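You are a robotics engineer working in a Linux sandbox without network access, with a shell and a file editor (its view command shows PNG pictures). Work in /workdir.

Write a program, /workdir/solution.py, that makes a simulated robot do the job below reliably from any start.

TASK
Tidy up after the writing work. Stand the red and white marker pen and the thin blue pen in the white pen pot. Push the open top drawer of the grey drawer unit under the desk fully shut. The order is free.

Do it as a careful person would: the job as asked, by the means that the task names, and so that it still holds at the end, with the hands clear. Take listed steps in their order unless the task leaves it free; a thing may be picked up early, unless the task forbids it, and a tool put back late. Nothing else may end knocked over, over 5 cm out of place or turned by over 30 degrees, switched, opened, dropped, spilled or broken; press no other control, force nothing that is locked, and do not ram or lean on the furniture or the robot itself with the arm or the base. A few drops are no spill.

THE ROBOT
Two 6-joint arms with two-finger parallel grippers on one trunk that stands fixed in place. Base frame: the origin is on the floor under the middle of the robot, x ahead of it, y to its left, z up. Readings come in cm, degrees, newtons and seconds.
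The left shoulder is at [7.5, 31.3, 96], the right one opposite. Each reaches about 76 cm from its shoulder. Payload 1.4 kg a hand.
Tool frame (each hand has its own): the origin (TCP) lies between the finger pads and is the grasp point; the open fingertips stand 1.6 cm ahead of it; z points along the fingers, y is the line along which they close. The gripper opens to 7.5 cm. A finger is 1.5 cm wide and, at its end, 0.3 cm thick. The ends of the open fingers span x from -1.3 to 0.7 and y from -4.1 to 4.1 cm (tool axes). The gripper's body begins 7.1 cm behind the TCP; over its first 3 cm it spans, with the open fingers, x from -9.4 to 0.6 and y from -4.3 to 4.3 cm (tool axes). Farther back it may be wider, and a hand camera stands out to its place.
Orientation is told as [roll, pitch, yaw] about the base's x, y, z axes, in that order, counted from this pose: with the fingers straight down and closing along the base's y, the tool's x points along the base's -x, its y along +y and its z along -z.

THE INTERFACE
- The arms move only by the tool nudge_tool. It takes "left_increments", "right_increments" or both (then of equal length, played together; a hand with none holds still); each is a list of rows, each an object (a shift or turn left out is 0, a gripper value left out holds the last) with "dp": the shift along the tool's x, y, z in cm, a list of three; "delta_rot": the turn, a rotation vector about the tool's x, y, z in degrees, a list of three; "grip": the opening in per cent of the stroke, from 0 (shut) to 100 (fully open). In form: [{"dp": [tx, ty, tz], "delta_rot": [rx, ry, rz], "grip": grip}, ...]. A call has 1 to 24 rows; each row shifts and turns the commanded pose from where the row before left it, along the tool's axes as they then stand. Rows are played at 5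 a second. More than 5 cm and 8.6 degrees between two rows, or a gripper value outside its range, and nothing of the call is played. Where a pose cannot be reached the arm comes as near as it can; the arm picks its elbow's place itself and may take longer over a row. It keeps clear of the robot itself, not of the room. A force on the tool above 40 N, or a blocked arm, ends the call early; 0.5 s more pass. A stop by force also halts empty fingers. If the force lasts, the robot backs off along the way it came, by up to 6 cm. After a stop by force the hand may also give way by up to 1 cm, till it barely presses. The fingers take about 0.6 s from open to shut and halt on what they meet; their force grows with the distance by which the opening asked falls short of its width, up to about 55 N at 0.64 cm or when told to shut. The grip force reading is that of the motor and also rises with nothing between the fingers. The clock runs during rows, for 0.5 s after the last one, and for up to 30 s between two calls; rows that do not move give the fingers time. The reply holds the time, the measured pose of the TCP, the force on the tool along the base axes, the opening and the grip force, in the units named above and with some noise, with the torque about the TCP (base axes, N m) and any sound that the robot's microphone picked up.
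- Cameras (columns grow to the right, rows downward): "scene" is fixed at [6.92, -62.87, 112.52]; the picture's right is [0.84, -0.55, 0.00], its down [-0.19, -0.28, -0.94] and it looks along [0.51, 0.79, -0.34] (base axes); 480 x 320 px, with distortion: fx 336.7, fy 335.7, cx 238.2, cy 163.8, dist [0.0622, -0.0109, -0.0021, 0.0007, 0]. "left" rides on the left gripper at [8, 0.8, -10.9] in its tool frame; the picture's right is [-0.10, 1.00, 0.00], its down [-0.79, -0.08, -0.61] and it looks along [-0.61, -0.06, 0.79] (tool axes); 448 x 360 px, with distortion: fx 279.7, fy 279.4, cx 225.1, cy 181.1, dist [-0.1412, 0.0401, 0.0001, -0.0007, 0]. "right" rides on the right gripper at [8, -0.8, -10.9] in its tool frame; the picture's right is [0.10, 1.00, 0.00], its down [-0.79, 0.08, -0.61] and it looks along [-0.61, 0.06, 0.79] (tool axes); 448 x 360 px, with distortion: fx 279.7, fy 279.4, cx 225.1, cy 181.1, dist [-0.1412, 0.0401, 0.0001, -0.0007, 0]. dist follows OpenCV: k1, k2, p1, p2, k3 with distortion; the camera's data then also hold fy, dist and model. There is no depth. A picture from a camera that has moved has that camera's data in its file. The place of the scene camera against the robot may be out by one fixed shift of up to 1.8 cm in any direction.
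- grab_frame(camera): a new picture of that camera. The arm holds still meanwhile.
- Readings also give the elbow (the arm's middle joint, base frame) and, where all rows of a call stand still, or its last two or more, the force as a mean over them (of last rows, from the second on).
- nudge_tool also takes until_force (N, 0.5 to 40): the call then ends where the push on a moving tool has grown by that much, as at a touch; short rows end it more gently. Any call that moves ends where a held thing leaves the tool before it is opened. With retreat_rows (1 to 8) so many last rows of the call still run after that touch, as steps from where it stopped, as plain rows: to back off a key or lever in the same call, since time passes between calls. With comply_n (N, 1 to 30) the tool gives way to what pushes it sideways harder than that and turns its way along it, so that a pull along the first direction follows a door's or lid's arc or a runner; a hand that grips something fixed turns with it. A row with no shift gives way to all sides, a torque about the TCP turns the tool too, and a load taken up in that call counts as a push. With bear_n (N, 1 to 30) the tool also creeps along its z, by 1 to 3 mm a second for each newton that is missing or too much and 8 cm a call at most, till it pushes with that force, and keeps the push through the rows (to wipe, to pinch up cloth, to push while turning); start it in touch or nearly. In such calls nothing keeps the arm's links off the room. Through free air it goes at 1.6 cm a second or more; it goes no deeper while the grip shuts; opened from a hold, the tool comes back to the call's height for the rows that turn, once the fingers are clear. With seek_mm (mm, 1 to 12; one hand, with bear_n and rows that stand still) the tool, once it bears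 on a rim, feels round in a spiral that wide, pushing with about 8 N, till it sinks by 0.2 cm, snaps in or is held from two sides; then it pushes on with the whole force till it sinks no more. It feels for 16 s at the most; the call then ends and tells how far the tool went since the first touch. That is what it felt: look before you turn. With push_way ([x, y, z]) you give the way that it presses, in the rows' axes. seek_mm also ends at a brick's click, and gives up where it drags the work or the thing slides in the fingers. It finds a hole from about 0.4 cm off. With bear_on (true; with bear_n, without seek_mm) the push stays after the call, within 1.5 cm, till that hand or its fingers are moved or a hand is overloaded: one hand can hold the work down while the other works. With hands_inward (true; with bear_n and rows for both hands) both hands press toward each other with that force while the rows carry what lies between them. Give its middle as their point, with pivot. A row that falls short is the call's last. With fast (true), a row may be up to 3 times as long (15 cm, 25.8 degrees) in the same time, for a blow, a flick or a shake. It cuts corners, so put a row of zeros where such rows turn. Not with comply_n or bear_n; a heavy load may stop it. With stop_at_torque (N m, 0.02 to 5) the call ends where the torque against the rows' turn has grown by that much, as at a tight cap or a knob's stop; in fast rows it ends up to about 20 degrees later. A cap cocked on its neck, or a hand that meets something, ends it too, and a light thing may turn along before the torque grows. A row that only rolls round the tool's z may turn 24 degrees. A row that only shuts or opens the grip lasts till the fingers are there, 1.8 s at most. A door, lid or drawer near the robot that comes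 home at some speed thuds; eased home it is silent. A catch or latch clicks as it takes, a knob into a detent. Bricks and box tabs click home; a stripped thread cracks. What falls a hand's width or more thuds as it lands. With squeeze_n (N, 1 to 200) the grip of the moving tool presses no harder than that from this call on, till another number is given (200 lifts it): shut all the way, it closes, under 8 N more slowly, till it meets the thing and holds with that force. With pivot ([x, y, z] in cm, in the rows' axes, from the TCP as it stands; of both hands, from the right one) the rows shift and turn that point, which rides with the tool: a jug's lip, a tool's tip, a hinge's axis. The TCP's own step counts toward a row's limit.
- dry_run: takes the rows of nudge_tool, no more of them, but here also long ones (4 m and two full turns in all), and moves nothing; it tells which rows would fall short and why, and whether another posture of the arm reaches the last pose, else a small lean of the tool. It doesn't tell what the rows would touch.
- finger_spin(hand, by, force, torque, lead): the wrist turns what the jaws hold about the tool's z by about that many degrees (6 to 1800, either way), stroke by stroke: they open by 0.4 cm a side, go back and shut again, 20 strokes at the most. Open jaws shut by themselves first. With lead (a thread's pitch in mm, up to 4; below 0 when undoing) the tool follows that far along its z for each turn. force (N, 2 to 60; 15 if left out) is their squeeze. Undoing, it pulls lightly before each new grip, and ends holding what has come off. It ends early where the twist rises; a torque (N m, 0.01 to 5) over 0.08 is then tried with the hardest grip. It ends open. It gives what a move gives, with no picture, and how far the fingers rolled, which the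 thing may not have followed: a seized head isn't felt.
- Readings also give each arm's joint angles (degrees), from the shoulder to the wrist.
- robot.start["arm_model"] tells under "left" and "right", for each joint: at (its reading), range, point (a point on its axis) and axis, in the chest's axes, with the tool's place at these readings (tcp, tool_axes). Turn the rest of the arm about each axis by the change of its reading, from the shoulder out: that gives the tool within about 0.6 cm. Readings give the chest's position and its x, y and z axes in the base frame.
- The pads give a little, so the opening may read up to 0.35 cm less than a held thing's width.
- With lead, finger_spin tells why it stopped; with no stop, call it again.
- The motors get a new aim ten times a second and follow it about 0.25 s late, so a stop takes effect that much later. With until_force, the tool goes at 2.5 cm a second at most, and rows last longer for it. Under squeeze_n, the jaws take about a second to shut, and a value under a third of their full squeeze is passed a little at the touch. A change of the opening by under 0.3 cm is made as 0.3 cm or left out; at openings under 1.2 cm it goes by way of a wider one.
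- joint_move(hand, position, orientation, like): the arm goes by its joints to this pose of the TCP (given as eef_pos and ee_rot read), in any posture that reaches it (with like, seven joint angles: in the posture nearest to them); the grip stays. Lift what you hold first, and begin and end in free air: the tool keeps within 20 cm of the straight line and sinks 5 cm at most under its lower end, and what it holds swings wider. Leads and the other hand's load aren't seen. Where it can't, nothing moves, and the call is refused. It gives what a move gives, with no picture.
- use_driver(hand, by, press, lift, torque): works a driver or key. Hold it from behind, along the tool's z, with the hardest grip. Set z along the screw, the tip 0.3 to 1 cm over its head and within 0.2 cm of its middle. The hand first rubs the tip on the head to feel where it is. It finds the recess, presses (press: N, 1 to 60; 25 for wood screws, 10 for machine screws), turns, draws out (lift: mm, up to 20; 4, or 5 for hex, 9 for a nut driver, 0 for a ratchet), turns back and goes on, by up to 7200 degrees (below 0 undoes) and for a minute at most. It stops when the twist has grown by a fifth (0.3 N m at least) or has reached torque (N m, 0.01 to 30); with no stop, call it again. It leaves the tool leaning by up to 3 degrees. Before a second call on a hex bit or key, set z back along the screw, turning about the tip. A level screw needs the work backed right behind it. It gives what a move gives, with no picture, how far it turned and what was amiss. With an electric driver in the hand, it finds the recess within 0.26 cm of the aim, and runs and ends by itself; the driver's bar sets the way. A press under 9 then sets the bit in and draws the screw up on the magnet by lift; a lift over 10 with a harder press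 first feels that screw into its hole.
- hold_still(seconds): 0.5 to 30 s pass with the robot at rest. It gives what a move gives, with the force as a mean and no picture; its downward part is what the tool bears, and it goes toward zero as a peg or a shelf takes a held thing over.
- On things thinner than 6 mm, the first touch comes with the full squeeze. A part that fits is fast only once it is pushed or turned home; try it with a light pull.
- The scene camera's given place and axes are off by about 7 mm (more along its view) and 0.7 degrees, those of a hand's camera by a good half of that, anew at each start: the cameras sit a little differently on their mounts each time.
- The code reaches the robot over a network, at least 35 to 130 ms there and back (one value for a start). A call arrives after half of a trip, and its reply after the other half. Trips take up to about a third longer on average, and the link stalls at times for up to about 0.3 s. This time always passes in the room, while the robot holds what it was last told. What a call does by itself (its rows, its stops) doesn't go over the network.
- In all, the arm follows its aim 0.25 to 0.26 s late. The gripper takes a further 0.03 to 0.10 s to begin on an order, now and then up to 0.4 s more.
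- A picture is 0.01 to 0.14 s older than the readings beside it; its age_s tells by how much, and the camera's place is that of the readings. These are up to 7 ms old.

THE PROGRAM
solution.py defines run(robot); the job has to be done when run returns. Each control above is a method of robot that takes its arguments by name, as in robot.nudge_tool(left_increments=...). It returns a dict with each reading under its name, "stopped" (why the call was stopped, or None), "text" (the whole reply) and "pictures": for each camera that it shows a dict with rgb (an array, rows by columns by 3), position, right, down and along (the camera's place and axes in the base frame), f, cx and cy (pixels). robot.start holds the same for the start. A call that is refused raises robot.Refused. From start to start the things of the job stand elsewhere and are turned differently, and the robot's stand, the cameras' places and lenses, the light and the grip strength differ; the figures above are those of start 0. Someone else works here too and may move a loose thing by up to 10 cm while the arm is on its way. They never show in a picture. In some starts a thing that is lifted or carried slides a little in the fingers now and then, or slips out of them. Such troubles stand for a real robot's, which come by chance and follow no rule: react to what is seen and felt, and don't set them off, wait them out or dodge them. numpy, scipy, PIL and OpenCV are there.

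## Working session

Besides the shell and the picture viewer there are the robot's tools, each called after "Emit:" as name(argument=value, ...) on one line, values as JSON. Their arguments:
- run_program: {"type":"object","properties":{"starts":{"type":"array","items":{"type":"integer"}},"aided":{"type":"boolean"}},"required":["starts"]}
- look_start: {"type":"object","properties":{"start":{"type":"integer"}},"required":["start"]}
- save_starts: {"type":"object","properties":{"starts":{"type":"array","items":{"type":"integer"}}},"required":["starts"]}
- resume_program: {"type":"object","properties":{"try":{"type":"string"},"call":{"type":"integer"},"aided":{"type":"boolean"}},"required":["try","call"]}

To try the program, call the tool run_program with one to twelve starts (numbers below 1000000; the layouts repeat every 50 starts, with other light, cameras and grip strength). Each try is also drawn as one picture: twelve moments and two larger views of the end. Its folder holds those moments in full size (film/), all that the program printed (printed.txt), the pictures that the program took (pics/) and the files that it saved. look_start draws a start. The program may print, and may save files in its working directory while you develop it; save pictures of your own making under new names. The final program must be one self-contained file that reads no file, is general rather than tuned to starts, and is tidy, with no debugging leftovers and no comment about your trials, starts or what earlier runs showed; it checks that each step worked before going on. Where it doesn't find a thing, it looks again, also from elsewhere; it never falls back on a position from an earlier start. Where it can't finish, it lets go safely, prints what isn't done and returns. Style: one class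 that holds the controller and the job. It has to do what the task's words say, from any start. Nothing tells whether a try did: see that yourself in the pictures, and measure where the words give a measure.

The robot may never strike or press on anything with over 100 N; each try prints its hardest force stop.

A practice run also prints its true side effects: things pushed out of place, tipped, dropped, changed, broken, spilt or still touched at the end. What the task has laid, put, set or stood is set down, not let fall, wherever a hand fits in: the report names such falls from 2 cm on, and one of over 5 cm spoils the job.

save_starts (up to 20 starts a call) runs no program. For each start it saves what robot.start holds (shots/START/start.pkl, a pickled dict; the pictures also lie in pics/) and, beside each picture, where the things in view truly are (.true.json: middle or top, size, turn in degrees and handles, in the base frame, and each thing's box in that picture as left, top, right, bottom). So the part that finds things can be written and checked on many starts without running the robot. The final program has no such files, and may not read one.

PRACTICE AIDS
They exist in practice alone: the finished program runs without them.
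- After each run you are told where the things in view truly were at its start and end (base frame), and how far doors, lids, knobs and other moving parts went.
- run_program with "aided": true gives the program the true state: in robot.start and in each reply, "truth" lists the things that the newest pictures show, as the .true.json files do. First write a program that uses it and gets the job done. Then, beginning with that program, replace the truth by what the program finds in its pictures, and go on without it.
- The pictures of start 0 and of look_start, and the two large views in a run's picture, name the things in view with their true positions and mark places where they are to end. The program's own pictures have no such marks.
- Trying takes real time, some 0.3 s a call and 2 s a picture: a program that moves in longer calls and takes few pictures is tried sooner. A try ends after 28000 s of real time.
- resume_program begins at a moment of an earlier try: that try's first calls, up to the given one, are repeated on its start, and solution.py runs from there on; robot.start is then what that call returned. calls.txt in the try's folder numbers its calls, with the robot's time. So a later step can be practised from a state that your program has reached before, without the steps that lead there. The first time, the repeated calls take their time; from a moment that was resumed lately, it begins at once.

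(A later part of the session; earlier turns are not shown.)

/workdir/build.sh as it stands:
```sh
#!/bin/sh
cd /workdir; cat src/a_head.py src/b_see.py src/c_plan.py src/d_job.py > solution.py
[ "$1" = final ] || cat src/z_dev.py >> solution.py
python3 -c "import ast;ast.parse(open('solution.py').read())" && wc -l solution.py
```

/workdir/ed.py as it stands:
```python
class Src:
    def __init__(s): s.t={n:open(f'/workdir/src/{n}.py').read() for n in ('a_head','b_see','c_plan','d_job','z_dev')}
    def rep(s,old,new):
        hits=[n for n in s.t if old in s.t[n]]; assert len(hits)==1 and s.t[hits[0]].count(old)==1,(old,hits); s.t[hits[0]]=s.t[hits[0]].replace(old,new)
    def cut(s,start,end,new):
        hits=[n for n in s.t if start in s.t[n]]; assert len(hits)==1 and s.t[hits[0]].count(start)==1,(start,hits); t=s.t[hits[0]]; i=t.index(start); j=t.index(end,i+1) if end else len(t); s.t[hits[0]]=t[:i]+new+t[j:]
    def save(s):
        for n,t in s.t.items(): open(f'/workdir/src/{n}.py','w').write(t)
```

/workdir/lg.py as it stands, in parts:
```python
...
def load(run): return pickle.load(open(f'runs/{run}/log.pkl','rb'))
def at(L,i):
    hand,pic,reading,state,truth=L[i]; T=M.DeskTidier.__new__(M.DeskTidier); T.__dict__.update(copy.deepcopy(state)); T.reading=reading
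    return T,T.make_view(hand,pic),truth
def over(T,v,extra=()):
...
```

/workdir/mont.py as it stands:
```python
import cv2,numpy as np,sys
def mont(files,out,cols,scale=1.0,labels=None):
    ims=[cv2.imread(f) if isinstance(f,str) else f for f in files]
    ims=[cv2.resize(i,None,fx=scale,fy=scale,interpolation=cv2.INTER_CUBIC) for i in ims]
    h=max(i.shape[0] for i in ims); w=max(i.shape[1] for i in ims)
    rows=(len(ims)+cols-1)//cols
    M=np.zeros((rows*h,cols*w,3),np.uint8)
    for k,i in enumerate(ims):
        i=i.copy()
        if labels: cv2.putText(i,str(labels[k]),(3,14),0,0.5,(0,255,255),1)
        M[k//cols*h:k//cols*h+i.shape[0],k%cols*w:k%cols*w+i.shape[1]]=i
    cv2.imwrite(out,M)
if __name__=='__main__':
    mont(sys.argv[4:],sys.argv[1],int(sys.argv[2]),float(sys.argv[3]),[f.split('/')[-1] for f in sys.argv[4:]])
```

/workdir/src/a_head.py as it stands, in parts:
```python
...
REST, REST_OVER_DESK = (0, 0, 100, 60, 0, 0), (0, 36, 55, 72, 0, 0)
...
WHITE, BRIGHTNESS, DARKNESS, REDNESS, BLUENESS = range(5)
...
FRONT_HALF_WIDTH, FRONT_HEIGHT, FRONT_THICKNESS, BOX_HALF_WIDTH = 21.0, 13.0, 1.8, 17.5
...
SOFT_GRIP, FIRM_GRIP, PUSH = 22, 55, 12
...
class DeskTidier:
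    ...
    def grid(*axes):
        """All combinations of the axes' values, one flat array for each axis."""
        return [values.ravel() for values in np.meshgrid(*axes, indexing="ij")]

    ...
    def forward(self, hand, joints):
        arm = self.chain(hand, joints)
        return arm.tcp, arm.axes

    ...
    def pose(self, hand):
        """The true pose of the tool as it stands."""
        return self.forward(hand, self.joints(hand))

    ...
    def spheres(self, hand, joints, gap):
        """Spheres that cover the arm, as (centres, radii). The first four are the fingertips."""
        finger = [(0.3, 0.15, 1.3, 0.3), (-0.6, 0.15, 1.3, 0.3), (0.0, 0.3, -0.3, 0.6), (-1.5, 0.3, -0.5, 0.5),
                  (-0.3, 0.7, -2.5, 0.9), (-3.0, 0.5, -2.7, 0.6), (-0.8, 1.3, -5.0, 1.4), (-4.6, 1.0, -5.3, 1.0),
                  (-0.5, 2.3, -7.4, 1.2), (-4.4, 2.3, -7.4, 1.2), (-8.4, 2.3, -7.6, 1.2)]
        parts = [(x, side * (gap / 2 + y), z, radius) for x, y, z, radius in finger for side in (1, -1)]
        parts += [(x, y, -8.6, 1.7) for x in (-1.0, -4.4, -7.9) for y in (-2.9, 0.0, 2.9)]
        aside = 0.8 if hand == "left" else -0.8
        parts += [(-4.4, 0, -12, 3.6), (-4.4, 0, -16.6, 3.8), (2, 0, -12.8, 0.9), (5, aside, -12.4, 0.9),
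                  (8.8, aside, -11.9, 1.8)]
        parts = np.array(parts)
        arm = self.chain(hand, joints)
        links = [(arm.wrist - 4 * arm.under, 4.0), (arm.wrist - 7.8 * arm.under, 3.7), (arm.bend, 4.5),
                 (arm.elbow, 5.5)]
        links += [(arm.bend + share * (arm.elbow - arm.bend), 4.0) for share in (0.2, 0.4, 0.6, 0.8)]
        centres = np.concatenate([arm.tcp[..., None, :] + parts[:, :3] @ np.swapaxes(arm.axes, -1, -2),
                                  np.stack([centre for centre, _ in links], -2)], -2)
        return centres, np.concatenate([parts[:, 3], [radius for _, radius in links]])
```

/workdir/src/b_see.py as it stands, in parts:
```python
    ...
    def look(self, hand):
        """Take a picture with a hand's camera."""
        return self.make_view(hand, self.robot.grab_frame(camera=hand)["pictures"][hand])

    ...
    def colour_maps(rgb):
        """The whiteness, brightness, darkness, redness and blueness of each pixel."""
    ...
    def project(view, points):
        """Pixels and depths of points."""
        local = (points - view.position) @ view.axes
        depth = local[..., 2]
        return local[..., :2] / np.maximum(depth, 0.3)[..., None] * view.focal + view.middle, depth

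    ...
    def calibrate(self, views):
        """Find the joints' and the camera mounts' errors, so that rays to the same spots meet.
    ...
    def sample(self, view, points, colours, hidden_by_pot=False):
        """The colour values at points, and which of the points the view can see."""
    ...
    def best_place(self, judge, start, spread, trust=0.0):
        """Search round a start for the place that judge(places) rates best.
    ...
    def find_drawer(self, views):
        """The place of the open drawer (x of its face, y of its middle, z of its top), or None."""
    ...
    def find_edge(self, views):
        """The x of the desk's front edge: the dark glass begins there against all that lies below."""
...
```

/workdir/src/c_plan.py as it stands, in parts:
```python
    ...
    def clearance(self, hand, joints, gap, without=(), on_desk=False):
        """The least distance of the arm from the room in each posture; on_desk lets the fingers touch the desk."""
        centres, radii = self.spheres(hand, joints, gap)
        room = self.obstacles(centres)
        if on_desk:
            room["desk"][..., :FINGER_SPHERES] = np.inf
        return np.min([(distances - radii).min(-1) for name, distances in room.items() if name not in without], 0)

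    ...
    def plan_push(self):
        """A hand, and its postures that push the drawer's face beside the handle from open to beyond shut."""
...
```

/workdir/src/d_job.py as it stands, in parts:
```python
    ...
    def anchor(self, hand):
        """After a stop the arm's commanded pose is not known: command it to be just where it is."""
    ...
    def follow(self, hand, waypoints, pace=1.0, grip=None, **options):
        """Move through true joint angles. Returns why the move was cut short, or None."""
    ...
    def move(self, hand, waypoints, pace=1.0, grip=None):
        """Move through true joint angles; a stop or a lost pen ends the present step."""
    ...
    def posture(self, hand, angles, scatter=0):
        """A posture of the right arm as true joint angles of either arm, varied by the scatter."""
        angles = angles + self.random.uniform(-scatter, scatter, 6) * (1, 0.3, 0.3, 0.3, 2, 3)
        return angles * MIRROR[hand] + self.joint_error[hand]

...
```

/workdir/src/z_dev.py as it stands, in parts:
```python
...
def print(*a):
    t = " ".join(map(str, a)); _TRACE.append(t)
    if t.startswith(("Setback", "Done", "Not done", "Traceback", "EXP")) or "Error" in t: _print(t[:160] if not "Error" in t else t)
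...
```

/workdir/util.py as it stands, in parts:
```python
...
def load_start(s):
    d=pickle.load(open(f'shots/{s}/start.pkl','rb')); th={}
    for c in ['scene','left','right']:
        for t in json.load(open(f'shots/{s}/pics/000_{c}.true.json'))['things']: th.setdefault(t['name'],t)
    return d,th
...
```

```bash
cd /workdir && grep -B8 -A0 "no longer between" runs/019_start{30,34,35,25}/trace.txt | grep -v "look #\|place=.*76.*seen=1.00}$\|>>" | cut -c10-230; grep -B2 "no longer between" runs/019_start{30,34,35,25}/trace.txt | grep "place="; head -8 runs/019_start30/trace.txt | cut -c1-250; head -3 runs/019_start20/trace.txt
```

```text
start30/trace.txt-   track_pot: True [60.3  3.6 76. ] TRUE [60.7, 6.8, 80.9] -57.0
start30/trace.txt-   track_lying: [ 58.7 -10.7  76.   -0.2] TRUE [59.6, -7.7, 76.5] 4.0
start30/trace.txt-   settle: trim [ 0.1  1.2 -0.2 -0.  -0.3  0.4] tcp [ 53.2 -10.4  80.2] off [-0.1  0.1 -0.2] F [-1.2, 0.1, 1.7] gap 3.8 gf 0.1
start30/trace.txt-   still_lies: False [ 58.7 -10.7  76.   -0.2] TRUE [59.6, -7.7, 76.5] 4.0
start30/trace.txt:Setback: the blue pen is no longer between the fingers.

start30/trace.txt-   track_pot: True [60.3  3.6 76. ] TRUE [60.7, 6.8, 80.9] -57.0
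start30/trace.txt-   track_lying: [ 58.8 -10.7  76.   -0. ] TRUE [59.6, -7.7, 76.5] 4.0
start30/trace.txt-   settle: trim [ 0.2  0.6 -0.2  0.1  0.1  0.1] tcp [ 53.3 -10.4  80. ] off [-0.   0.1 -0.4] F [-2.3, 1.6, 0.0] gap 3.8 gf 0.1
start30/trace.txt-   still_lies: False [ 58.8 -10.7  76.   -0. ] TRUE [59.6, -7.7, 76.5] 4.0
start30/trace.txt:Setback: the blue pen is no longer between the fingers.

start34/trace.txt-   track_pot: True [53.9 -3.8 76.7] TRUE [53.1, -4.3, 80.9] 158.0
start34/trace.txt-   track_lying: [ 55.5 -26.3  76.7  84.6] TRUE [54.9, -27.3, 76.5] 82.0
start34/trace.txt-   settle: trim [-0.1  0.8 -0.   0.  -0.1 -0.1] tcp [ 55.  -30.7  81. ] off [-0.1  0.1 -0.2] F [2.9, -1.0, 0.4] gap 3.81 gf 0.2
start34/trace.txt-   still_lies: False [ 55.5 -26.3  76.7  84.6] TRUE [46.9, -30.7, 76.5] 79.0
start34/trace.txt:Setback: the blue pen is no longer between the fingers.

start35/trace.txt-   track_pot: True [ 61.3 -11.7  76.3] TRUE [61.2, -9.7, 80.9] 59.0
start35/trace.txt-   track_lying: [ 56.  -21.9  76.3 351.4] TRUE [56.6, -20.2, 76.5] -6.0
start35/trace.txt-   settle: trim [-0.3  0.2  0.7 -0.4  0.3 -0.2] tcp [ 51.1 -21.3  80.8] off [ 0.  -0.1  0. ] F [0.3, 0.9, 1.4] gap 3.81 gf 0.1
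start35/trace.txt-       {place=[ 56.9 -23.2  76.3 356.5] fit=0.21 worst=0.07 seen=0.70}
start35/trace.txt-   still_lies: False [ 56.  -21.9  76.3 351.4] TRUE [52.1, -15.8, 76.5] 6.0
start35/trace.txt:Setback: the blue pen is no longer between the fingers.

start25/trace.txt-       {place=[63.3  0.6 75.3] fit=0.96 worst=0.84 seen=1.00}
start25/trace.txt-   track_pot: True [63.3  0.6 75.3] TRUE [64.1, 0.4, 80.9] -65.0
start25/trace.txt-   find_lying: marker 1 {place=[ 61.   22.2  75.3 467.8] fit=1.04 worst=0.75 seen=1.00}
start25/trace.txt-   track_lying: [ 61.   22.1  75.3 107.5] TRUE [61.8, 22.2, 76.9] 108.0
start25/trace.txt-   settle: trim [ 0.3  1.1  0.8 -0.5 -0.6 -0.1] tcp [59.3 26.3 79.8] off [-0.  -0.1  0. ] F [0.2, 0.2, 1.3] gap 4.67 gf 0.1
start25/trace.txt-       {place=[ 62.1  22.7  75.3 108. ] fit=0.10 worst=0.18 seen=0.36}
start25/trace.txt-   still_lies: False [ 61.   22.1  75.3 107.5] TRUE [58.8, 29.8, 76.9] 109.0
start25/trace.txt:Setback: the marker is no longer between the fingers.
runs/019_start30/trace.txt-       {place=[ 59.6 -10.4  76.   -0.4] fit=0.31 worst=0.50 seen=1.00}
runs/019_start30/trace.txt-       {place=[ 59.5 -10.4  76.   -0.3] fit=0.33 worst=0.51 seen=1.00}
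runs/019_start34/trace.txt-       {place=[ 55.2 -26.5  76.7  86.2] fit=0.15 worst=0.02 seen=1.00}
runs/019_start35/trace.txt-       {place=[ 56.9 -23.2  76.3 356.5] fit=0.21 worst=0.07 seen=0.70}
runs/019_start25/trace.txt-       {place=[ 62.1  22.7  75.3 108. ] fit=0.10 worst=0.18 seen=0.36}
   calibrate: 980 [-2.7  0.2 -0.4 -1.4 -0.   1.5] [-2.6  1.3 -0.6  6.8 -0.4  0.8]
   find_drawer: {place=[36.6  2.2 57.6] fit=0.85 worst=0.17 seen=1.00}
   find_lying: marker 12 {place=[60.9 17.8 76.  15.2] fit=1.05 worst=0.73 seen=1.00}
   find_lying: blue pen 12 {place=[ 58.7 -10.1  76.   -0.2] fit=0.95 worst=0.73 seen=1.00}
   survey: pot [60.1  4.  76. ] TRUE [60.7, 6.8, 80.9] -57.0 edge 48.599999999999916 drawer [36.6  2.2 57.6] marker [60.9 17.8 76.  15.2] TRUE [60.8, 20.8, 76.9] 20.0 blue pen [ 58.7 -10.1  76.   -0.2] TRUE [59.6, -7.7, 76.5] 4.0
[43] >> shut_drawer ()
Setback: the drawer is out of reach.
[43] >> shut_drawer ()
   calibrate: 1004 [ 1.3  0.4 -0.1  1.  -3.9  2.3] [-0.3 -0.1 -0.1  0.9  0.5 -2.7]
   find_drawer: {place=[33.9  3.6 56.8] fit=0.78 worst=0.01 seen=1.00}
   find_lying: marker 12 {place=[60.  32.1 76.1 17.4] fit=0.96 worst=0.70 seen=1.00}
```

```bash
cd /workdir && cat t9.py; cat > /tmp/d.py <<'EOF'
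import sys; sys.path.insert(0,'/workdir')
from lg import *
import time
for run in sys.argv[1:]:
    L=load(run); T,_,_=at(L,12)
    views=[]
    for i in range(12):
        T2,v,_=at(L,i); views.append(v)
    T.pot_was=None
    T.calibrate(views)
    out=[]
    t=time.time()
    for k in range(6):
        d=T.find_drawer(views[::6]); out.append(f"{d.place.round(1)} {d.fit:.2f} {d.worst:.2f}")
    print(run,T.edge,T.desk,(time.time()-t)/6); print('  '+'\n  '.join(out))
EOF
python3 /tmp/d.py 019_start20 019_start30
```

```text
from off3 import *
rg=np.random.default_rng(1); out=[]
seen={}
for s in range(40):
  T=setup(s); key=tuple(np.round(T.drawer[:2]))
  if key in seen: continue
  seen[key]=s
  for dx in (-2,0,1.5):
    T=setup(s); d=np.r_[dx,rg.uniform(-1.5,1.5),rg.uniform(-1,1)]; T.drawer+=d; T.edge+=dx; T.desk+=d[2]; T.drawer_home+=dx; t=time.time()
    J={h:T.posture(h,M.REST) for h in M.HANDS}; T.joints=lambda h:J[h]; T.gap=lambda h:0
    p=T.plan_push()
    if p is None: print(s,dx,'NONE',T.drawer); continue
    h,j=p; ok=[T.plan_path(h,j[0]) is not None for _ in range(4)]
    J[h]=j[6].copy(); x0=T.drawer[0]; T.drawer[0]=T.drawer_home; back=[T.plan_path(h,T.posture(h,M.DRAWER_VIEW)) is not None for _ in range(2)]; T.drawer[0]=x0
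    sh=(lambda p,R:(p+R@M.FINGERTIP)[:,0]-T.drawer[0])(*T.forward(h,j))
    print(s,T.drawer,h,sum(ok),sum(back),f'clear {T.clearance(h,j,0,without=["drawer"]).min():.1f} lead {sh[0]:.1f} {time.time()-t:.1f}s',j[0])
019_start20 43.79999999999993 76.14639425165616 0.16646365324656168
  [33.7  3.7 57.3] 0.78 0.01
  [33.9  3.7 56.9] 0.78 0.01
  [33.7  3.5 57.5] 0.78 0.01
  [33.8  3.6 57.2] 0.78 0.01
  [33.9  3.6 56.9] 0.78 0.01
  [33.9  3.7 56.9] 0.78 0.01
019_start30 48.599999999999916 75.97822756440797 0.1894544760386149
  [36.6  2.2 57.7] 0.85 0.17
  [36.6  2.2 57.6] 0.85 0.17
  [36.6  2.2 57.7] 0.85 0.17
  [36.6  2.2 57.6] 0.85 0.17
  [36.6  2.2 57.7] 0.84 0.17
  [36.5  2.2 57.7] 0.84 0.17
```

```bash
cd /workdir && cat > /tmp/d2.py <<'EOF'
import sys; sys.path.insert(0,'/workdir')
from lg import *
L=load('019_start20'); T,_,_=at(L,12)
views=[at(L,i)[1] for i in range(12)]
T.pot_was=None; T.calibrate(views); T.lying={}; T.pot=None
ims=[]
def outline(p):
    W=21
    return [p+np.array(x) for x in ([(0,-W,0),(0,W,0),(1.8,W,0),(1.8,-W,0),(0,-W,0),(0,-W,-13),(0,W,-13),(0,W,0)],[(1.8,17.5,-2),(12,17.5,-2)],[(1.8,-17.5,-2),(12,-17.5,-2)])]
for v in views[::6]: ims.append(over(T,v,outline(np.array([33.9,3.6,56.8]))+outline(np.array([30.8,3.9,57.7]))))
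L=load('019_start30')
idx=[i for i in range(12,len(L)) if 'blue pen' in L[i][3]['lying'] and at(L,i)[0].pose(L[i][0])[0][2]<82 and L[i][3]['held'] is None]
print(idx)
for i in idx[-4:-2]:
    T,v,_=at(L,i); ims.append(over(T,v))
mont(ims,'v/l.png',2,0.9,list(range(len(ims))))
EOF
python3 /tmp/d2.py
```

```text
[15, 24, 31, 40, 48]
```

View /workdir/v/l.png

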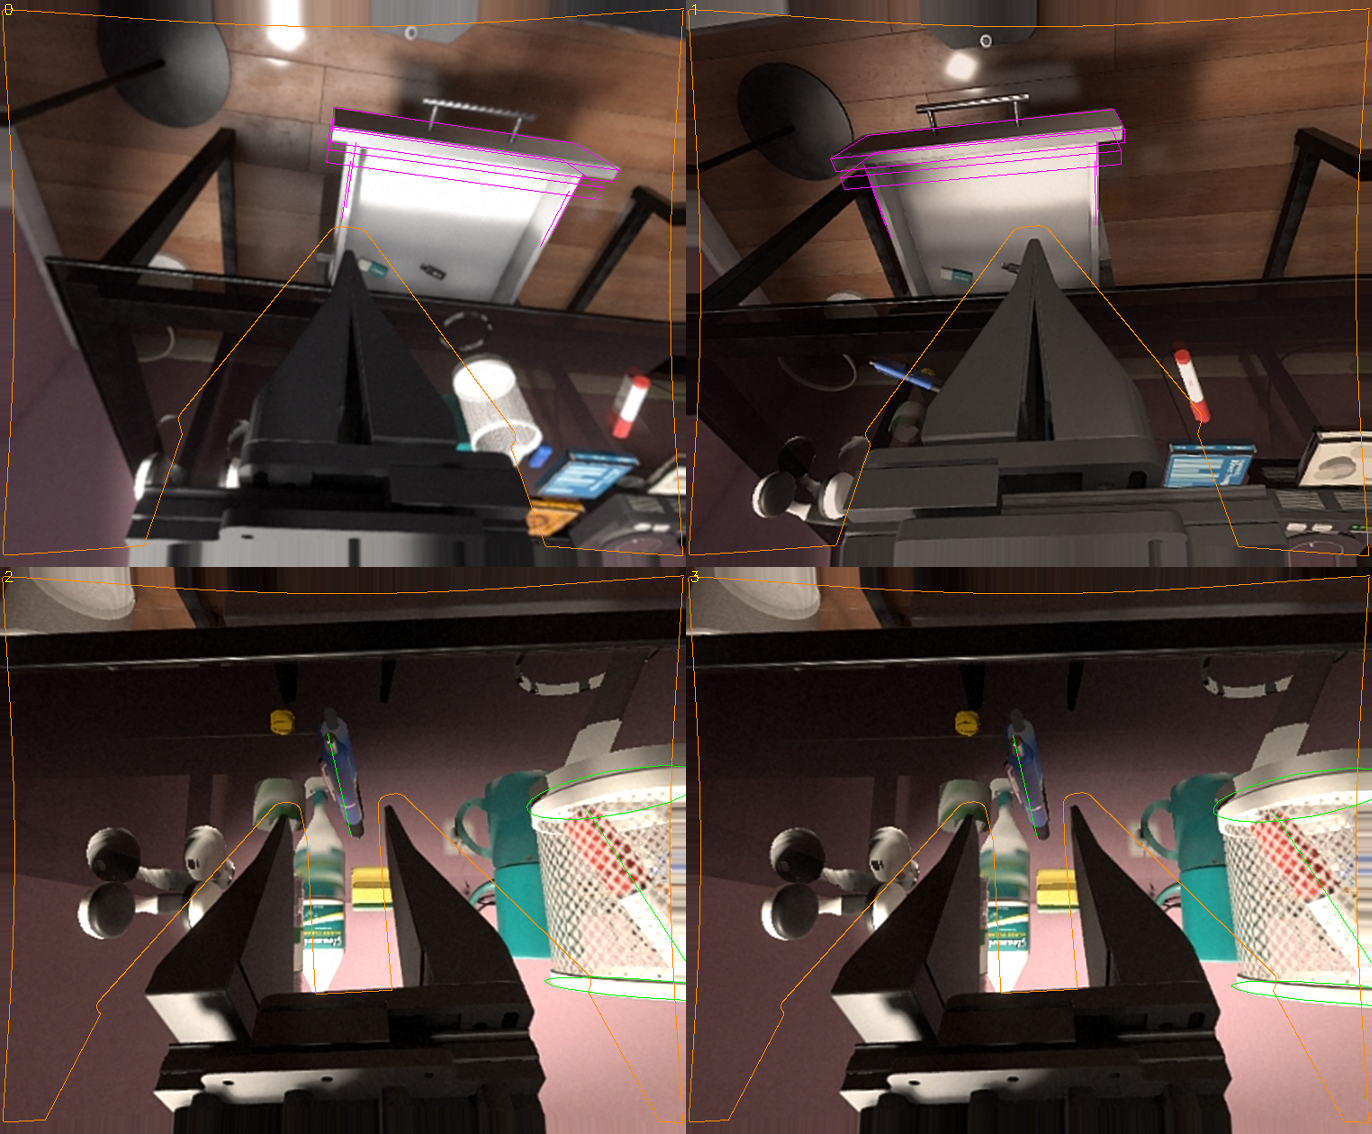

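```bash
cd /workdir && cat > /tmp/d3.py <<'EOF'
import sys,glob,os; sys.path.insert(0,'/workdir')
from lg import *
out=[]
for f in sorted(glob.glob('runs/01[1569]_*/log.pkl')):
    run=f.split('/')[1]; L=load(run); T,_,_=at(L,12)
    views=[at(L,i)[1] for i in range(12)]
    T.pot_was=None; T.calibrate(views)
    vs=views[::6]
    for v in vs: del v.colours
    out.append((run,T.edge,T.desk,[v.__dict__ for v in vs]))
pickle.dump(out,open('/tmp/drawer_views.pkl','wb'))
EOF
time python3 /tmp/d3.py
cat > /tmp/d4.py <<'EOF'
import sys; sys.path.insert(0,'/workdir')
from lg import *
from types import SimpleNamespace as NS
D=pickle.load(open('/tmp/drawer_views.pkl','rb'))
L=load('019_start20'); T,_,_=at(L,12)
def maps(rgb,lo,ramp,s0,sr):
    red, green, blue = np.moveaxis(cv2.GaussianBlur(rgb.astype(np.float32), (0, 0), 0.8), -1, 0)
    most, least = np.maximum(np.maximum(red, green), blue), np.minimum(np.minimum(red, green), blue)
    return (np.clip((least - lo) / ramp, 0, 1) * np.clip((s0 - (most - least) / (most + 1)) / sr, 0, 1))[...,None]
for par in [(55,60,.36,.14),(25,25,.36,.14),(25,25,.3,.12),(15,25,.33,.12),(35,30,.33,.12)]:
    res=[]
    for run,edge,desk,vs in D:
        views=[NS(**v,colours=maps(v['rgb'],*par)) for v in vs]; T.desk=desk
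        d=T.find_drawer(views)
        res.append((d.place[0]-edge,d.place[2]-desk,d.fit,d.worst) if d else (0,0,0,0))
    res=np.array(res); print(par,'x',np.percentile(res[:,0],[0,10,50,90,100]),'z',np.percentile(res[:,1],[0,50,100]),'fit',np.percentile(res[:,2],[0,10,50]),'worst',np.percentile(res[:,3],[0,10,50]))
EOF
python3 /tmp/d4.py
```

```text
(55, 60, 0.36, 0.14) x [-13.57 -13.27 -13.05 -12.51  -9.9 ] z [-19.42 -18.51 -17.76] fit [0.78 0.81 0.85] worst [0.01 0.09 0.17]
(25, 25, 0.36, 0.14) x [-13.63 -13.49 -13.11 -12.73  -1.16] z [-19.2  -18.29 -17.44] fit [0.77 0.81 0.83] worst [0.07 0.3  0.43]
(25, 25, 0.3, 0.12) x [-13.6  -13.48 -13.05 -12.7  -11.14] z [-19.25 -18.43 -17.68] fit [0.8  0.82 0.85] worst [0.07 0.19 0.38]
(15, 25, 0.33, 0.12) x [-13.57 -13.44 -13.09 -12.71  -1.45] z [-19.16 -18.32 -17.23] fit [0.78 0.8  0.83] worst [0.06 0.18 0.32]
(35, 30, 0.33, 0.12) x [-13.57 -13.35 -13.03 -12.68  -1.26] z [-19.45 -18.5  -17.78] fit [0.78 0.82 0.84] worst [0.07 0.25 0.42]
real	2m1.432s
user	3m4.919s
sys	0m2.880s
```

```bash
cd /workdir && cat > /tmp/d5.py <<'EOF'
import sys; sys.path.insert(0,'/workdir')
from lg import *
from types import SimpleNamespace as NS
D=pickle.load(open('/tmp/drawer_views.pkl','rb'))
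L=load('019_start20'); T,_,_=at(L,12)
def maps(rgb,lo=25,ramp=25,s0=.3,sr=.12):
    red, green, blue = np.moveaxis(cv2.GaussianBlur(rgb.astype(np.float32), (0, 0), 0.8), -1, 0)
    most, least = np.maximum(np.maximum(red, green), blue), np.minimum(np.minimum(red, green), blue)
    return np.stack([np.clip((least - lo) / ramp, 0, 1) * np.clip((s0 - (most - least) / (most + 1)) / sr, 0, 1),np.log(most+25)/4],-1)
W,B,H,TH=21,17.5,13,1.8
width, depth = np.linspace(-1, 1, 15) * (W - 0.7), np.linspace(4, 11, 5)
groups = [([(TH / 2, y, 0) for y in width], True),
          ([(0, y, z) for y in width for z in (-4, 1.5 - H)], True),
          ([(0, y, -2.5 - H) for y in width], False)]
for side in (-1, 1):
    ear, box = side * W, side * B
    groups += [([(x, ear - side * y, 0) for x in (0.4, 1.3) for y in (0.6, 1.5, 2.5)], True),
               ([(x, ear + side * y, 0) for x in (0.0, 0.9, 1.8) for y in (0.8, 1.6)], False),
               ([(TH + x, ear - side * y, 0) for x in (0.8, 1.6) for y in (0, 1, 2)], False),
               ([(x, box - side * y, -2) for x in depth for y in (0.7, 2)], True),
               ([(x, box + side * 1.5, -2) for x in depth], False)]
tab=[]; ims=[]
for run,edge,desk,vs in D:
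    views=[NS(**v,colours=maps(v['rgb'])) for v in vs]; T.desk=desk
    d=T.find_drawer(views); row=[]
    for pts,w in groups:
        vals=[T.sample(v,d.place+np.array(pts),0) for v in views]; a=np.concatenate([x[s] for x,s in vals]); row.append(a.mean() if w else 1-a.mean())
    tab.append(row)
    if len(ims)<6 and run[-1] in '15':
        v=views[0]; im=v.rgb[...,::-1].copy(); im=cv2.resize(im,None,fx=2,fy=2,interpolation=cv2.INTER_CUBIC)
        for pts,w in groups:
            for p in T.project(v,d.place+np.array(pts))[0]: cv2.circle(im,(int(2*p[0]+1),int(2*p[1]+1)),2,(0,255,0) if w else (0,0,255),-1)
        c=T.project(v,d.place+np.array([3,0,-3.]))[0]*2; x0=int(np.clip(c[0]-400,0,im.shape[1]-800)); y0=int(np.clip(c[1]-200,0,999)); ims.append(im[y0:y0+400,x0:x0+800])
print(np.percentile(tab,[0,50,100],axis=0))
mont(ims,'v/l.png',2,0.9,list(range(len(ims))))
EOF
python3 /tmp/d5.py
```

```text
[[0.9  0.06 0.58 0.37 0.42 0.37 0.97 0.48 0.16 0.85 0.96 1.   0.68]
 [1.   0.41 0.95 1.   0.61 0.66 1.   0.83 1.   1.   1.   1.   0.91]
 [1.   0.76 1.   1.   0.93 1.   1.   1.   1.   1.   1.   1.   1.  ]]
```

View /workdir/v/l.png

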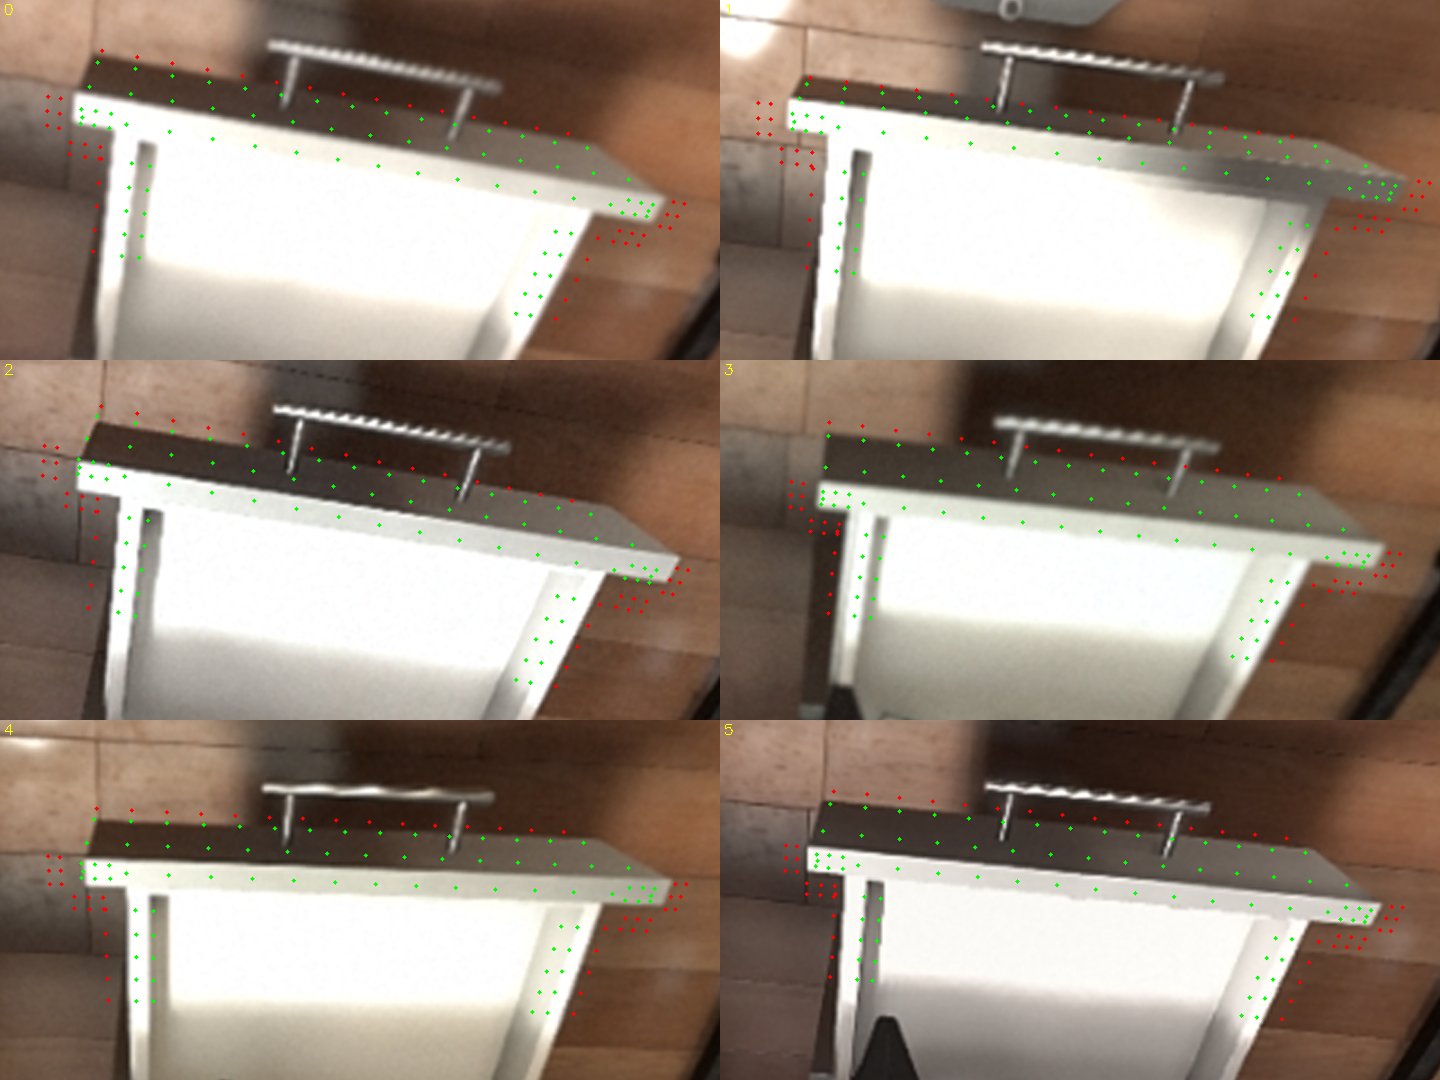

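```bash
cd /workdir && cat > /tmp/p2.py <<'EOF'
from ed import Src
S=Src()
S.cut('''        """The place of the open drawer (x of its face''','''    def find_edge(''','''        """The place of the open drawer (x of its face, y of its middle, z of its top), or None.

        From above, the top of its front and of its box is lighter than its shaded face and than the floor.
        """
        outlines = [[((0.6, y, 0), (-0.7, y, 0)) for y in np.linspace(*span, 9) * (FRONT_HALF_WIDTH - 1)]
                    for span in ((-1, 0), (0, 1))]
        for side in (-1, 1):
            ear, box = side * FRONT_HALF_WIDTH, side * BOX_HALF_WIDTH
            outlines += [[((x, ear - side * 0.8, 0), (x, ear + side, 0)) for x in np.linspace(0.4, 1.4, 9)],
                         [((1.2, y, 0), (FRONT_THICKNESS + 0.8, y, 0)) for y in ear - side * np.linspace(0.4, 2.2, 9)],
                         [((x, box - side * 0.7, -2), (x, box + side * 1.5, -2)) for x in np.linspace(4, 11, 9)]]

        def judge(places):
            points, sums = places[:, None, None, None] + np.array(outlines), 0.0
            for view in views:
                (white, seen), (bright, _) = (self.sample(view, points, colour) for colour in (WHITE, BRIGHTNESS))
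                step = np.clip(-10 * np.diff(bright)[..., 0], 0, 1) + np.clip(-np.diff(white)[..., 0], 0, 1)
                sums = sums + (np.stack([step * (1 + white[..., 0]) / 4, np.ones_like(step)]) * seen.all(-1)).sum(-1)
            fits = sums[0] / (sums[1] + 0.5)
            return fits.mean(1), fits.min(1), (sums[1] > 0).mean(1)

        places = np.column_stack(self.grid(np.arange(15, 52, 0.8), np.arange(-30, 31, 1.5),
                                           self.desk - np.array([16, 19, 22])))
        best = max((self.best_place(judge, start, (0.6, 1, 1.5)) for start in places[np.argsort(-judge(places)[0])[:3]]),
                   key=lambda candidate: candidate.fit)
        return best if best.fit > 0.0 else None

''')
S.save()
EOF
python3 /tmp/p2.py; cat > /tmp/d4.py <<'EOF'
import sys,glob,time; sys.path.insert(0,'/workdir')
from lg import *
from types import SimpleNamespace as NS
D=pickle.load(open('/tmp/drawer_views.pkl','rb'))
L=load('019_start20'); T,_,_=at(L,12)
res=[]; one=[]; t=time.time()
for run,edge,desk,vs in D:
    views=[NS(**v,colours=T.colour_maps(v['rgb'])) for v in vs]; T.desk=desk
    d=T.find_drawer(views); res.append((d.place[0]-edge,d.place[2]-desk,d.fit,d.worst))
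    d=T.find_drawer(views[:1]); e=T.find_drawer(views[1:]); one+=[(d.place[0]-edge,d.fit),(e.place[0]-edge,e.fit)]
res=np.array(res); print('x',np.percentile(res[:,0],[0,10,50,90,100]),'z',np.percentile(res[:,1],[0,50,100]),'fit',np.percentile(res[:,2],[0,10,50]),'worst',np.percentile(res[:,3],[0,10,50]),(time.time()-t)/len(D)/3)
print('one view',np.percentile(one,[0,10,50,90,100],axis=0).T)
shut=[]
for run,*_ in D:
    L=load(run); T,v,_=at(L,12); d=T.find_drawer([v]); shut.append((d.place[0]-T.edge,d.fit))
print('shut',np.array(sorted(shut,key=lambda s:-s[1])[:8]).T)
EOF
python3 /tmp/d4.py
```

```text
x [-13.75 -13.58 -13.2  -12.9  -12.38] z [-19.52 -18.81 -17.94] fit [0.58 0.72 0.85] worst [0.   0.3  0.66] 0.2911078260655989
one view [[-14.05 -13.67 -13.16 -12.68 -10.92]
 [  0.56   0.66   0.83   0.91   0.93]]
shut [[  7.46  -6.09  -6.35  -8.43   6.87  -5.9    1.11 -23.92]
 [  0.32   0.31   0.3    0.3    0.29   0.29   0.28   0.27]]
```

```bash
cd /workdir && sed -i 's/return best if best.fit > 0.0 else None/return best if best.fit > 0.44 else None/' src/b_see.py && cat off3.py | head -40; cat > /tmp/e.py <<'EOF'
import sys,time; sys.path.insert(0,'/workdir')
from lg import *
L=load('019_start30'); T,_,_=at(L,12)
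T0,_,_=at(L,11); T.drawer=np.array([36.6,2.2,57.6]); T.drawer_home=36.6+28
J={h:T.posture(h,M.REST) for h in M.HANDS}; T.joints=lambda h:J[h]; T.gap=lambda h:0
rp=T.rate_pushes; pp=T.plan_path
def pp2(h,g):
    r=pp(h,g); print('   path',h,g,r is not None); return r
T.plan_path=pp2
for k in range(6):
    t=time.time(); p=T.plan_push()
    if p is None: print('NONE',time.time()-t); continue
    h,j=p; sh=(lambda p,R:(p+R@M.FINGERTIP)-T.drawer)(*T.forward(h,j))
    print(h,f'clear {T.clearance(h,j,0,without=["drawer"]).min():.1f} lead {sh[0]} {time.time()-t:.1f}s',j[0],j[-1])
EOF
python3 /tmp/e.py
```

```text
import sys,time,types,numpy as np
from util import load_start
np.set_printoptions(precision=1,suppress=True,linewidth=200)
src=''.join(open(f'src/{n}.py').read() for n in ('a_head','b_see','c_plan','d_job')); M=types.ModuleType('m'); exec(compile(src,'all','exec'),M.__dict__)
def setup(s):
    d,th=load_start(s); T=M.DeskTidier(types.SimpleNamespace(start=d))
    h=th['top drawer unit drawer']['handles'][0]; T.drawer=np.array([h[0]+3.3,h[1],57]); T.edge=h[0]+16.3
    T.drawer_home=T.drawer[0]+28; T.pot=np.r_[th['pen pot']['centre'][:2],76.]
    for n,k in (('marker','marker pen'),('blue pen','pen')): T.lying[n]=np.r_[th[k]['centre'][:2],76,th[k]['yaw']]
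    return T
if __name__=='__main__':
  for s in map(int,sys.argv[1:] or range(40)):
    T=setup(s); t=time.time()
    for n in M.PENS:
        on=T.insertion_costs(n); p=T.plan_grip(n)
        if not np.isfinite(p[2]): print(s,n,'NO GRIP'); continue
        h,g,_=p; gc=T.rate_grips(h,n,T.lying[n],g[None])[0]; T.held=T.hold_of(h,n,*g[:3]); place=T.lying.pop(n)
        ins=T.plan_insertion(T.held,T.plan_entries(n)); o=f'{s:2d} {n:8s} {h:5s} {g} gc {gc:.1f} ins {ins.cost:.1f} lean {np.degrees(np.arccos(-(ins.axes@T.held.way)[2])):.0f} short {ins.short} best {min(on.values()):.1f}'
        if ins.cost>M.RELAY_COST:
            T.pose=lambda h:(place[:3],None); r=T.plan_relay(); del T.pose; o+=f' RELAY {r.cost:.1f} {r.place} {r.grip}' if r else ' NO RELAY'
        print(o,f'{time.time()-t:.1f}s'); T.held=None
        if n=='marker':
            up=-(ins.axes@M.DeskTidier.hold_of(h,n,*g[:3]).way); pl=np.zeros(5); pl[4]=1
            if s%2: pl[:2]=-1.0*T.level(np.array(s*47.))[:2]; pl[2:4]=3*T.level(np.array(s*47.))[:2]
            m,d=T.standing_axes(n,pl[None]); T.standing[n]=(m[0],d[0])
   path left [-34.59  92.37 123.46 -72.65  11.21  47.76] True
left clear 0.8 lead [-1.   15.45 -7.52] 4.1s [-34.59  92.37 123.46 -72.65  11.21  47.76] [ -9.61 112.81  53.17 -41.27 -19.29 112.89]
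   path left [-39.88  94.89 118.72 -70.73  32.16  10.6 ] True
left clear 1.3 lead [-1.   16.57 -7.97] 4.0s [-39.88  94.89 118.72 -70.73  32.16  10.6 ] [ -8.81 112.87  53.02 -40.1  -18.47 112.86]
   path right [ 39.83  92.34 124.34 -72.22 -34.86  86.98] True
right clear 0.7 lead [ -1.   -16.52  -6.21] 4.2s [ 39.83  92.34 124.34 -72.22 -34.86  86.98] [ 17.07 113.75  52.23 -45.9  -19.61 111.  ]
   path right [ 52.37  98.81 111.94 -73.59 -44.98 -10.53] True
right clear 0.6 lead [ -1.   -15.8   -7.09] 6.2s [ 52.37  98.81 111.94 -73.59 -44.98 -10.53] [ 16.72 113.28  50.5  -40.76 -16.68 105.99]
   path left [-33.47  79.44 121.6  -43.69  12.69  38.15] True
left clear 0.6 lead [-1.   16.11 -5.77] 4.4s [-33.47  79.44 121.6  -43.69  12.69  38.15] [ -9.14 112.57  57.08 -51.34 -19.05 109.97]
   path left [-37.25  87.29 124.57 -59.34  17.42  70.08] True
left clear 0.5 lead [-1.   16.96 -5.91] 4.3s [-37.25  87.29 124.57 -59.34  17.42  70.08] [-12.94 112.67  57.13 -52.42  -4.69 102.43]
```

```bash
cd /workdir && sed -i 's/(arm.wrist - 7.8 \* arm.under, 3.7)/(arm.wrist - 7 * arm.under, 3.3)/' src/a_head.py && python3 /tmp/e.py | grep -v path; python3 -c "
from util import load_start
d,_=load_start(0); print(d['arm_model']['right']['range'])"; python3 t9.py
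```

```text
left clear 0.4 lead [-3.   16.89 -5.35] 2.0s [-26.56  80.91 131.25 -63.14   9.69  -6.68] [ -6.48 111.81  51.33 -42.58 -25.08 102.66]
left clear 0.3 lead [-3.   14.47 -5.32] 1.8s [-52.55  90.49 117.62 -55.8   47.52   7.26] [-11.89 112.98  49.97 -45.02  11.69 -97.26]
left clear 0.4 lead [-3.   14.93 -5.71] 2.2s [-44.2   94.89 126.97 -78.82  20.75  63.07] [-15.23 112.32  48.86 -39.45  -1.75 101.08]
left clear 0.9 lead [-3.   17.   -6.35] 2.3s [-31.11  88.34 130.47 -68.16   2.8   75.32] [-11.26 112.26  50.08 -39.3   -8.63 105.57]
right clear 0.6 lead [ -3.   -17.    -4.63] 2.1s [ 30.35  72.73 122.02 -21.78 -14.86 111.33] [ 15.03 113.65  48.88 -44.94 -16.12 108.26]
right clear 0.7 lead [ -3.   -16.93  -5.4 ] 1.6s [ 29.54  85.71 130.92 -73.95   7.42 -39.21] [  11.93  113.61   47.01  -39.45   19.48 -110.84]
[[-148.0, 173.0], [-88.0, 118.0], [0.0, 0.0], [2.0, 175.0], [-88.0, 88.0], [2.0, 178.0], [-118.0, 118.0]]
0 [28.5 -1.  57.9] left 4 2 clear 2.9 lead -4.0 15.4s [ -32.7   76.7  133.6  -35.9    3.  -103.5]
0 [30.5 -2.1 57.9] right 4 2 clear 3.0 lead -4.0 12.1s [ 19.2  80.4 135.1 -44.4  -2.   94.4]
0 [32.  -1.6 56.8] right 4 2 clear 1.9 lead -4.0 9.3s [ 31.6  84.4 133.3 -57.7 -13.4  71. ]
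2 [33.5 -0.  56.8] right 4 2 clear 0.8 lead -4.0 5.3s [  34.9   96.9  135.   -82.8    5.4 -106.1]
2 [35.5 -0.9 56.1] right 4 2 clear 0.8 lead -2.0 6.0s [ 48.2  91.9 119.3 -61.1 -34.3 -24.1]
2 [37.  -0.2 57.1] right 4 2 clear 0.3 lead -3.0 3.9s [ 20.4  86.1 131.5 -75.8   3.7  13.8]
4 [28.5  3.5 57.6] right 4 2 clear 2.3 lead -4.0 16.6s [ 35.9  80.9 134.2 -45.3  -3.8 108.9]
4 [30.5  3.4 56.9] left 4 2 clear 1.9 lead -4.0 11.9s [-23.9  84.1 137.  -56.   11.5 -79.2]
4 [32.   2.9 56.8] left 4 2 clear 1.2 lead -4.0 6.7s [ -20.8   88.1  134.4  -57.1    7.5 -108.8]
10 [28.5 -6.9 56.5] right 4 2 clear 2.5 lead -4.0 16.8s [  2.9  92.  138.5 -64.2   3.6  82.8]
10 [30.5 -5.2 56.6] right 4 2 clear 2.2 lead -4.0 11.3s [ 12.7  88.1 138.4 -61.1  -3.7  96.4]
10 [32. -6. 58.] right 4 2 clear 2.2 lead -4.0 7.2s [  7.1  89.5 140.5 -69.4  -0.  100.1]
11 [23.5  0.4 57.4] left 4 2 clear 1.1 lead -4.0 22.7s [-43.2  71.1 129.1 -19.2  -6.1  12.3]
11 [25.5 -0.9 56.6] right 4 1 clear 1.6 lead -4.0 23.5s [ 28.4  75.7 135.4 -32.8  -0.2  76. ]
11 [27.  -2.  57.9] right 4 1 clear 1.8 lead -4.0 20.4s [ 25.4  81.3 139.7 -47.5  -2.3 103.8]
15 [33.5  4.  56.2] left 4 2 clear 0.7 lead -4.0 3.7s [-42.   84.9 132.  -65.2  21.4 -12.9]
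15 [35.5  4.4 57.6] left 4 2 clear 1.5 lead -4.0 4.3s [-34.5  80.6 126.6 -47.5  12.   24.7]
15 [37.   4.3 57.8] left 4 2 clear 0.4 lead -4.0 3.4s [-51.1  90.7 116.1 -45.5  47.3  24.2]
29 [23.5 -7.4 57.1] right 4 1 clear 1.3 lead -3.0 25.1s [ 42.   73.7 134.  -29.   -0.5 -22.5]
29 [25.5 -6.1 56.1] right 3 1 clear 0.8 lead -4.0 24.5s [ 37.5  84.5 135.8 -43.6 -16.6  92.1]
29 [27.  -5.6 57.7] right 4 1 clear 2.1 lead -4.0 18.3s [ 31.9  78.3 136.5 -39.4 -10.4  85.4]
32 [33.5 -5.7 56.5] right 4 2 clear 1.4 lead -4.0 4.8s [  27.1   95.4  136.9  -78.     2.9 -106. ]
32 [35.5 -5.  57. ] right 4 2 clear 0.2 lead -4.0 5.7s [ 25.1  77.4 127.8 -33.7   2.3 -89.2]
32 [37.  -6.  57.5] right 4 2 clear 0.3 lead -4.0 3.6s [ 42.9  84.7 127.1 -58.6 -40.2  35. ]
34 [ 28.5 -12.1  57.6] right 3 1 clear 1.9 lead -4.0 21.0s [-22.2  89.2 138.4 -60.3  18.5  42. ]
34 [ 30.5 -10.5  57.6] right 4 2 clear 2.7 lead -4.0 18.4s [ -9.5  87.8 139.2 -62.6   6.2  68.4]
34 [ 32.  -11.9  57.6] right 4 2 clear 2.3 lead -4.0 10.5s [-13.9  89.4 139.2 -66.8   6.8  80.2]
```

```bash
cd /workdir && cat > /tmp/s.py <<'EOF'
import glob,re,numpy as np
rows=[]
for f in sorted(glob.glob('/workdir/runs/*/trace.txt')):
    L=open(f).read().split('\n')
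    for i,l in enumerate(L):
        if 'still_lies' in l and 'TRUE' in l and 'fit=' in L[i-1]:
            fit,worst,seen=map(float,re.findall(r'=(-?\d\.\d+)',L[i-1]))
            t1=np.array(eval(l.split('TRUE ')[1].split(']')[0]+']'))
            k=[x for x in L[:i] if 'track_lying' in x][-1]; t0=np.array(eval(k.split('TRUE ')[1].split(']')[0]+']'))
            rows.append((np.linalg.norm(t1-t0)>1,fit,worst,seen,f.split('/')[-2]))
print([r[1:] for r in rows if r[0]]); ok=sorted([r[1:] for r in rows if not r[0]]); print(len(ok),ok[:8]); print(sorted(ok,key=lambda r:r[1])[:6])
EOF
python3 /tmp/s.py
```

```text
[(0.1, 0.24, 0.27, '011_start2'), (0.1, 0.15, 0.27, '011_start29'), (-0.01, 0.13, 0.73, '011_start4'), (0.29, 0.31, 1.0, '015_start10'), (0.02, 0.11, 0.73, '015_start12'), (0.15, 0.15, 1.0, '015_start5'), (0.06, 0.19, 0.27, '016_start18'), (0.02, 0.16, 0.27, '016_start24'), (0.12, 0.11, 1.0, '019_start20'), (0.1, 0.18, 0.36, '019_start25'), (0.15, 0.02, 1.0, '019_start34'), (0.21, 0.07, 0.7, '019_start35')]
91 [(0.31, 0.5, 1.0, '019_start30'), (0.33, 0.51, 1.0, '019_start30'), (0.42, 0.57, 0.7, '015_start10'), (0.43, 0.46, 0.5, '011_start4'), (0.44, 0.48, 1.0, '019_start30'), (0.5, 0.56, 0.7, '015_start9'), (0.51, 0.54, 0.7, '011_start2'), (0.51, 0.57, 0.7, '011_start3')]
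[(0.62, 0.36, 0.27, '011_start2'), (0.56, 0.37, 0.36, '011_start4'), (0.64, 0.38, 0.36, '016_start14'), (0.63, 0.39, 0.36, '016_start16'), (0.64, 0.39, 0.36, '019_start26'), (0.54, 0.4, 0.36, '019_start32')]
```

```bash
cd /workdir && cat > /tmp/p3.py <<'EOF'
from ed import Src
S=Src()
S.rep('''return near.fit > 0.34 and''','''return near.fit + near.support > 0.7 and''')
S.rep('''        With trust, a place counts the less the farther it is from the start.
''','''        A judge gives each place's fit, the support of its most telling feature, and the share of it in sight.
        With trust, a place counts the less the farther it is from the start.
''')
S.rep('''        fit, worst, seen = (float(value[0]) for value in judge(middle[None]))
        return SimpleNamespace(place=middle, fit=fit, worst=worst, seen=seen)''','''        fit, support, seen = (float(value[0]) for value in judge(middle[None]))
        return SimpleNamespace(place=middle, fit=fit, support=support, seen=seen)''')
S.rep('found.worst < 0.3','found.support < 0.3')
S.rep('SOFT_GRIP, FIRM_GRIP, PUSH = 22, 55, 12','SOFT_GRIP, FULL_GRIP, PUSH = 22, 200, 12')
S.rep('(SOFT_GRIP, FIRM_GRIP)','(SOFT_GRIP, FULL_GRIP)')
S.rep('''                    self.move(hand, self.posture(hand, posture, scatter), grip=0)
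                    views.append(self.look(hand))
                self.move(hand, self.posture(hand, REST))
''','''                    stopped = self.follow(hand, self.posture(hand, posture, scatter), grip=0)
                    views.append(self.look(hand))
                    if stopped:
                        self.anchor(hand)
                self.follow(hand, self.posture(hand, REST))
''')
S.save()
EOF
python3 /tmp/p3.py; grep -n "worst\|hidden_by_pot" src/*.py | cut -c1-170; ./build.sh
```

```text
src/b_see.py:166:    def sample(self, view, points, colours, hidden_by_pot=False):
src/b_see.py:172:        if hidden_by_pot and self.pot is not None:
src/b_see.py:176:    def agreement(self, views, probes, hidden_by_pot=False):
src/b_see.py:180:        Returns the overall agreement, the agreement of the worst group in sight, and the share
src/b_see.py:187:            values, seen = self.sample(view, np.concatenate(points, 1), np.repeat(colours, sizes), hidden_by_pot)
src/b_see.py:211:    def ridges(self, view, name, middles, directions, spots, colour, hidden_by_pot=False):
src/b_see.py:225:                                                   for width in (pen.radius / 2, flank)]), colour, hidden_by_pot)
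1549 solution.py
```

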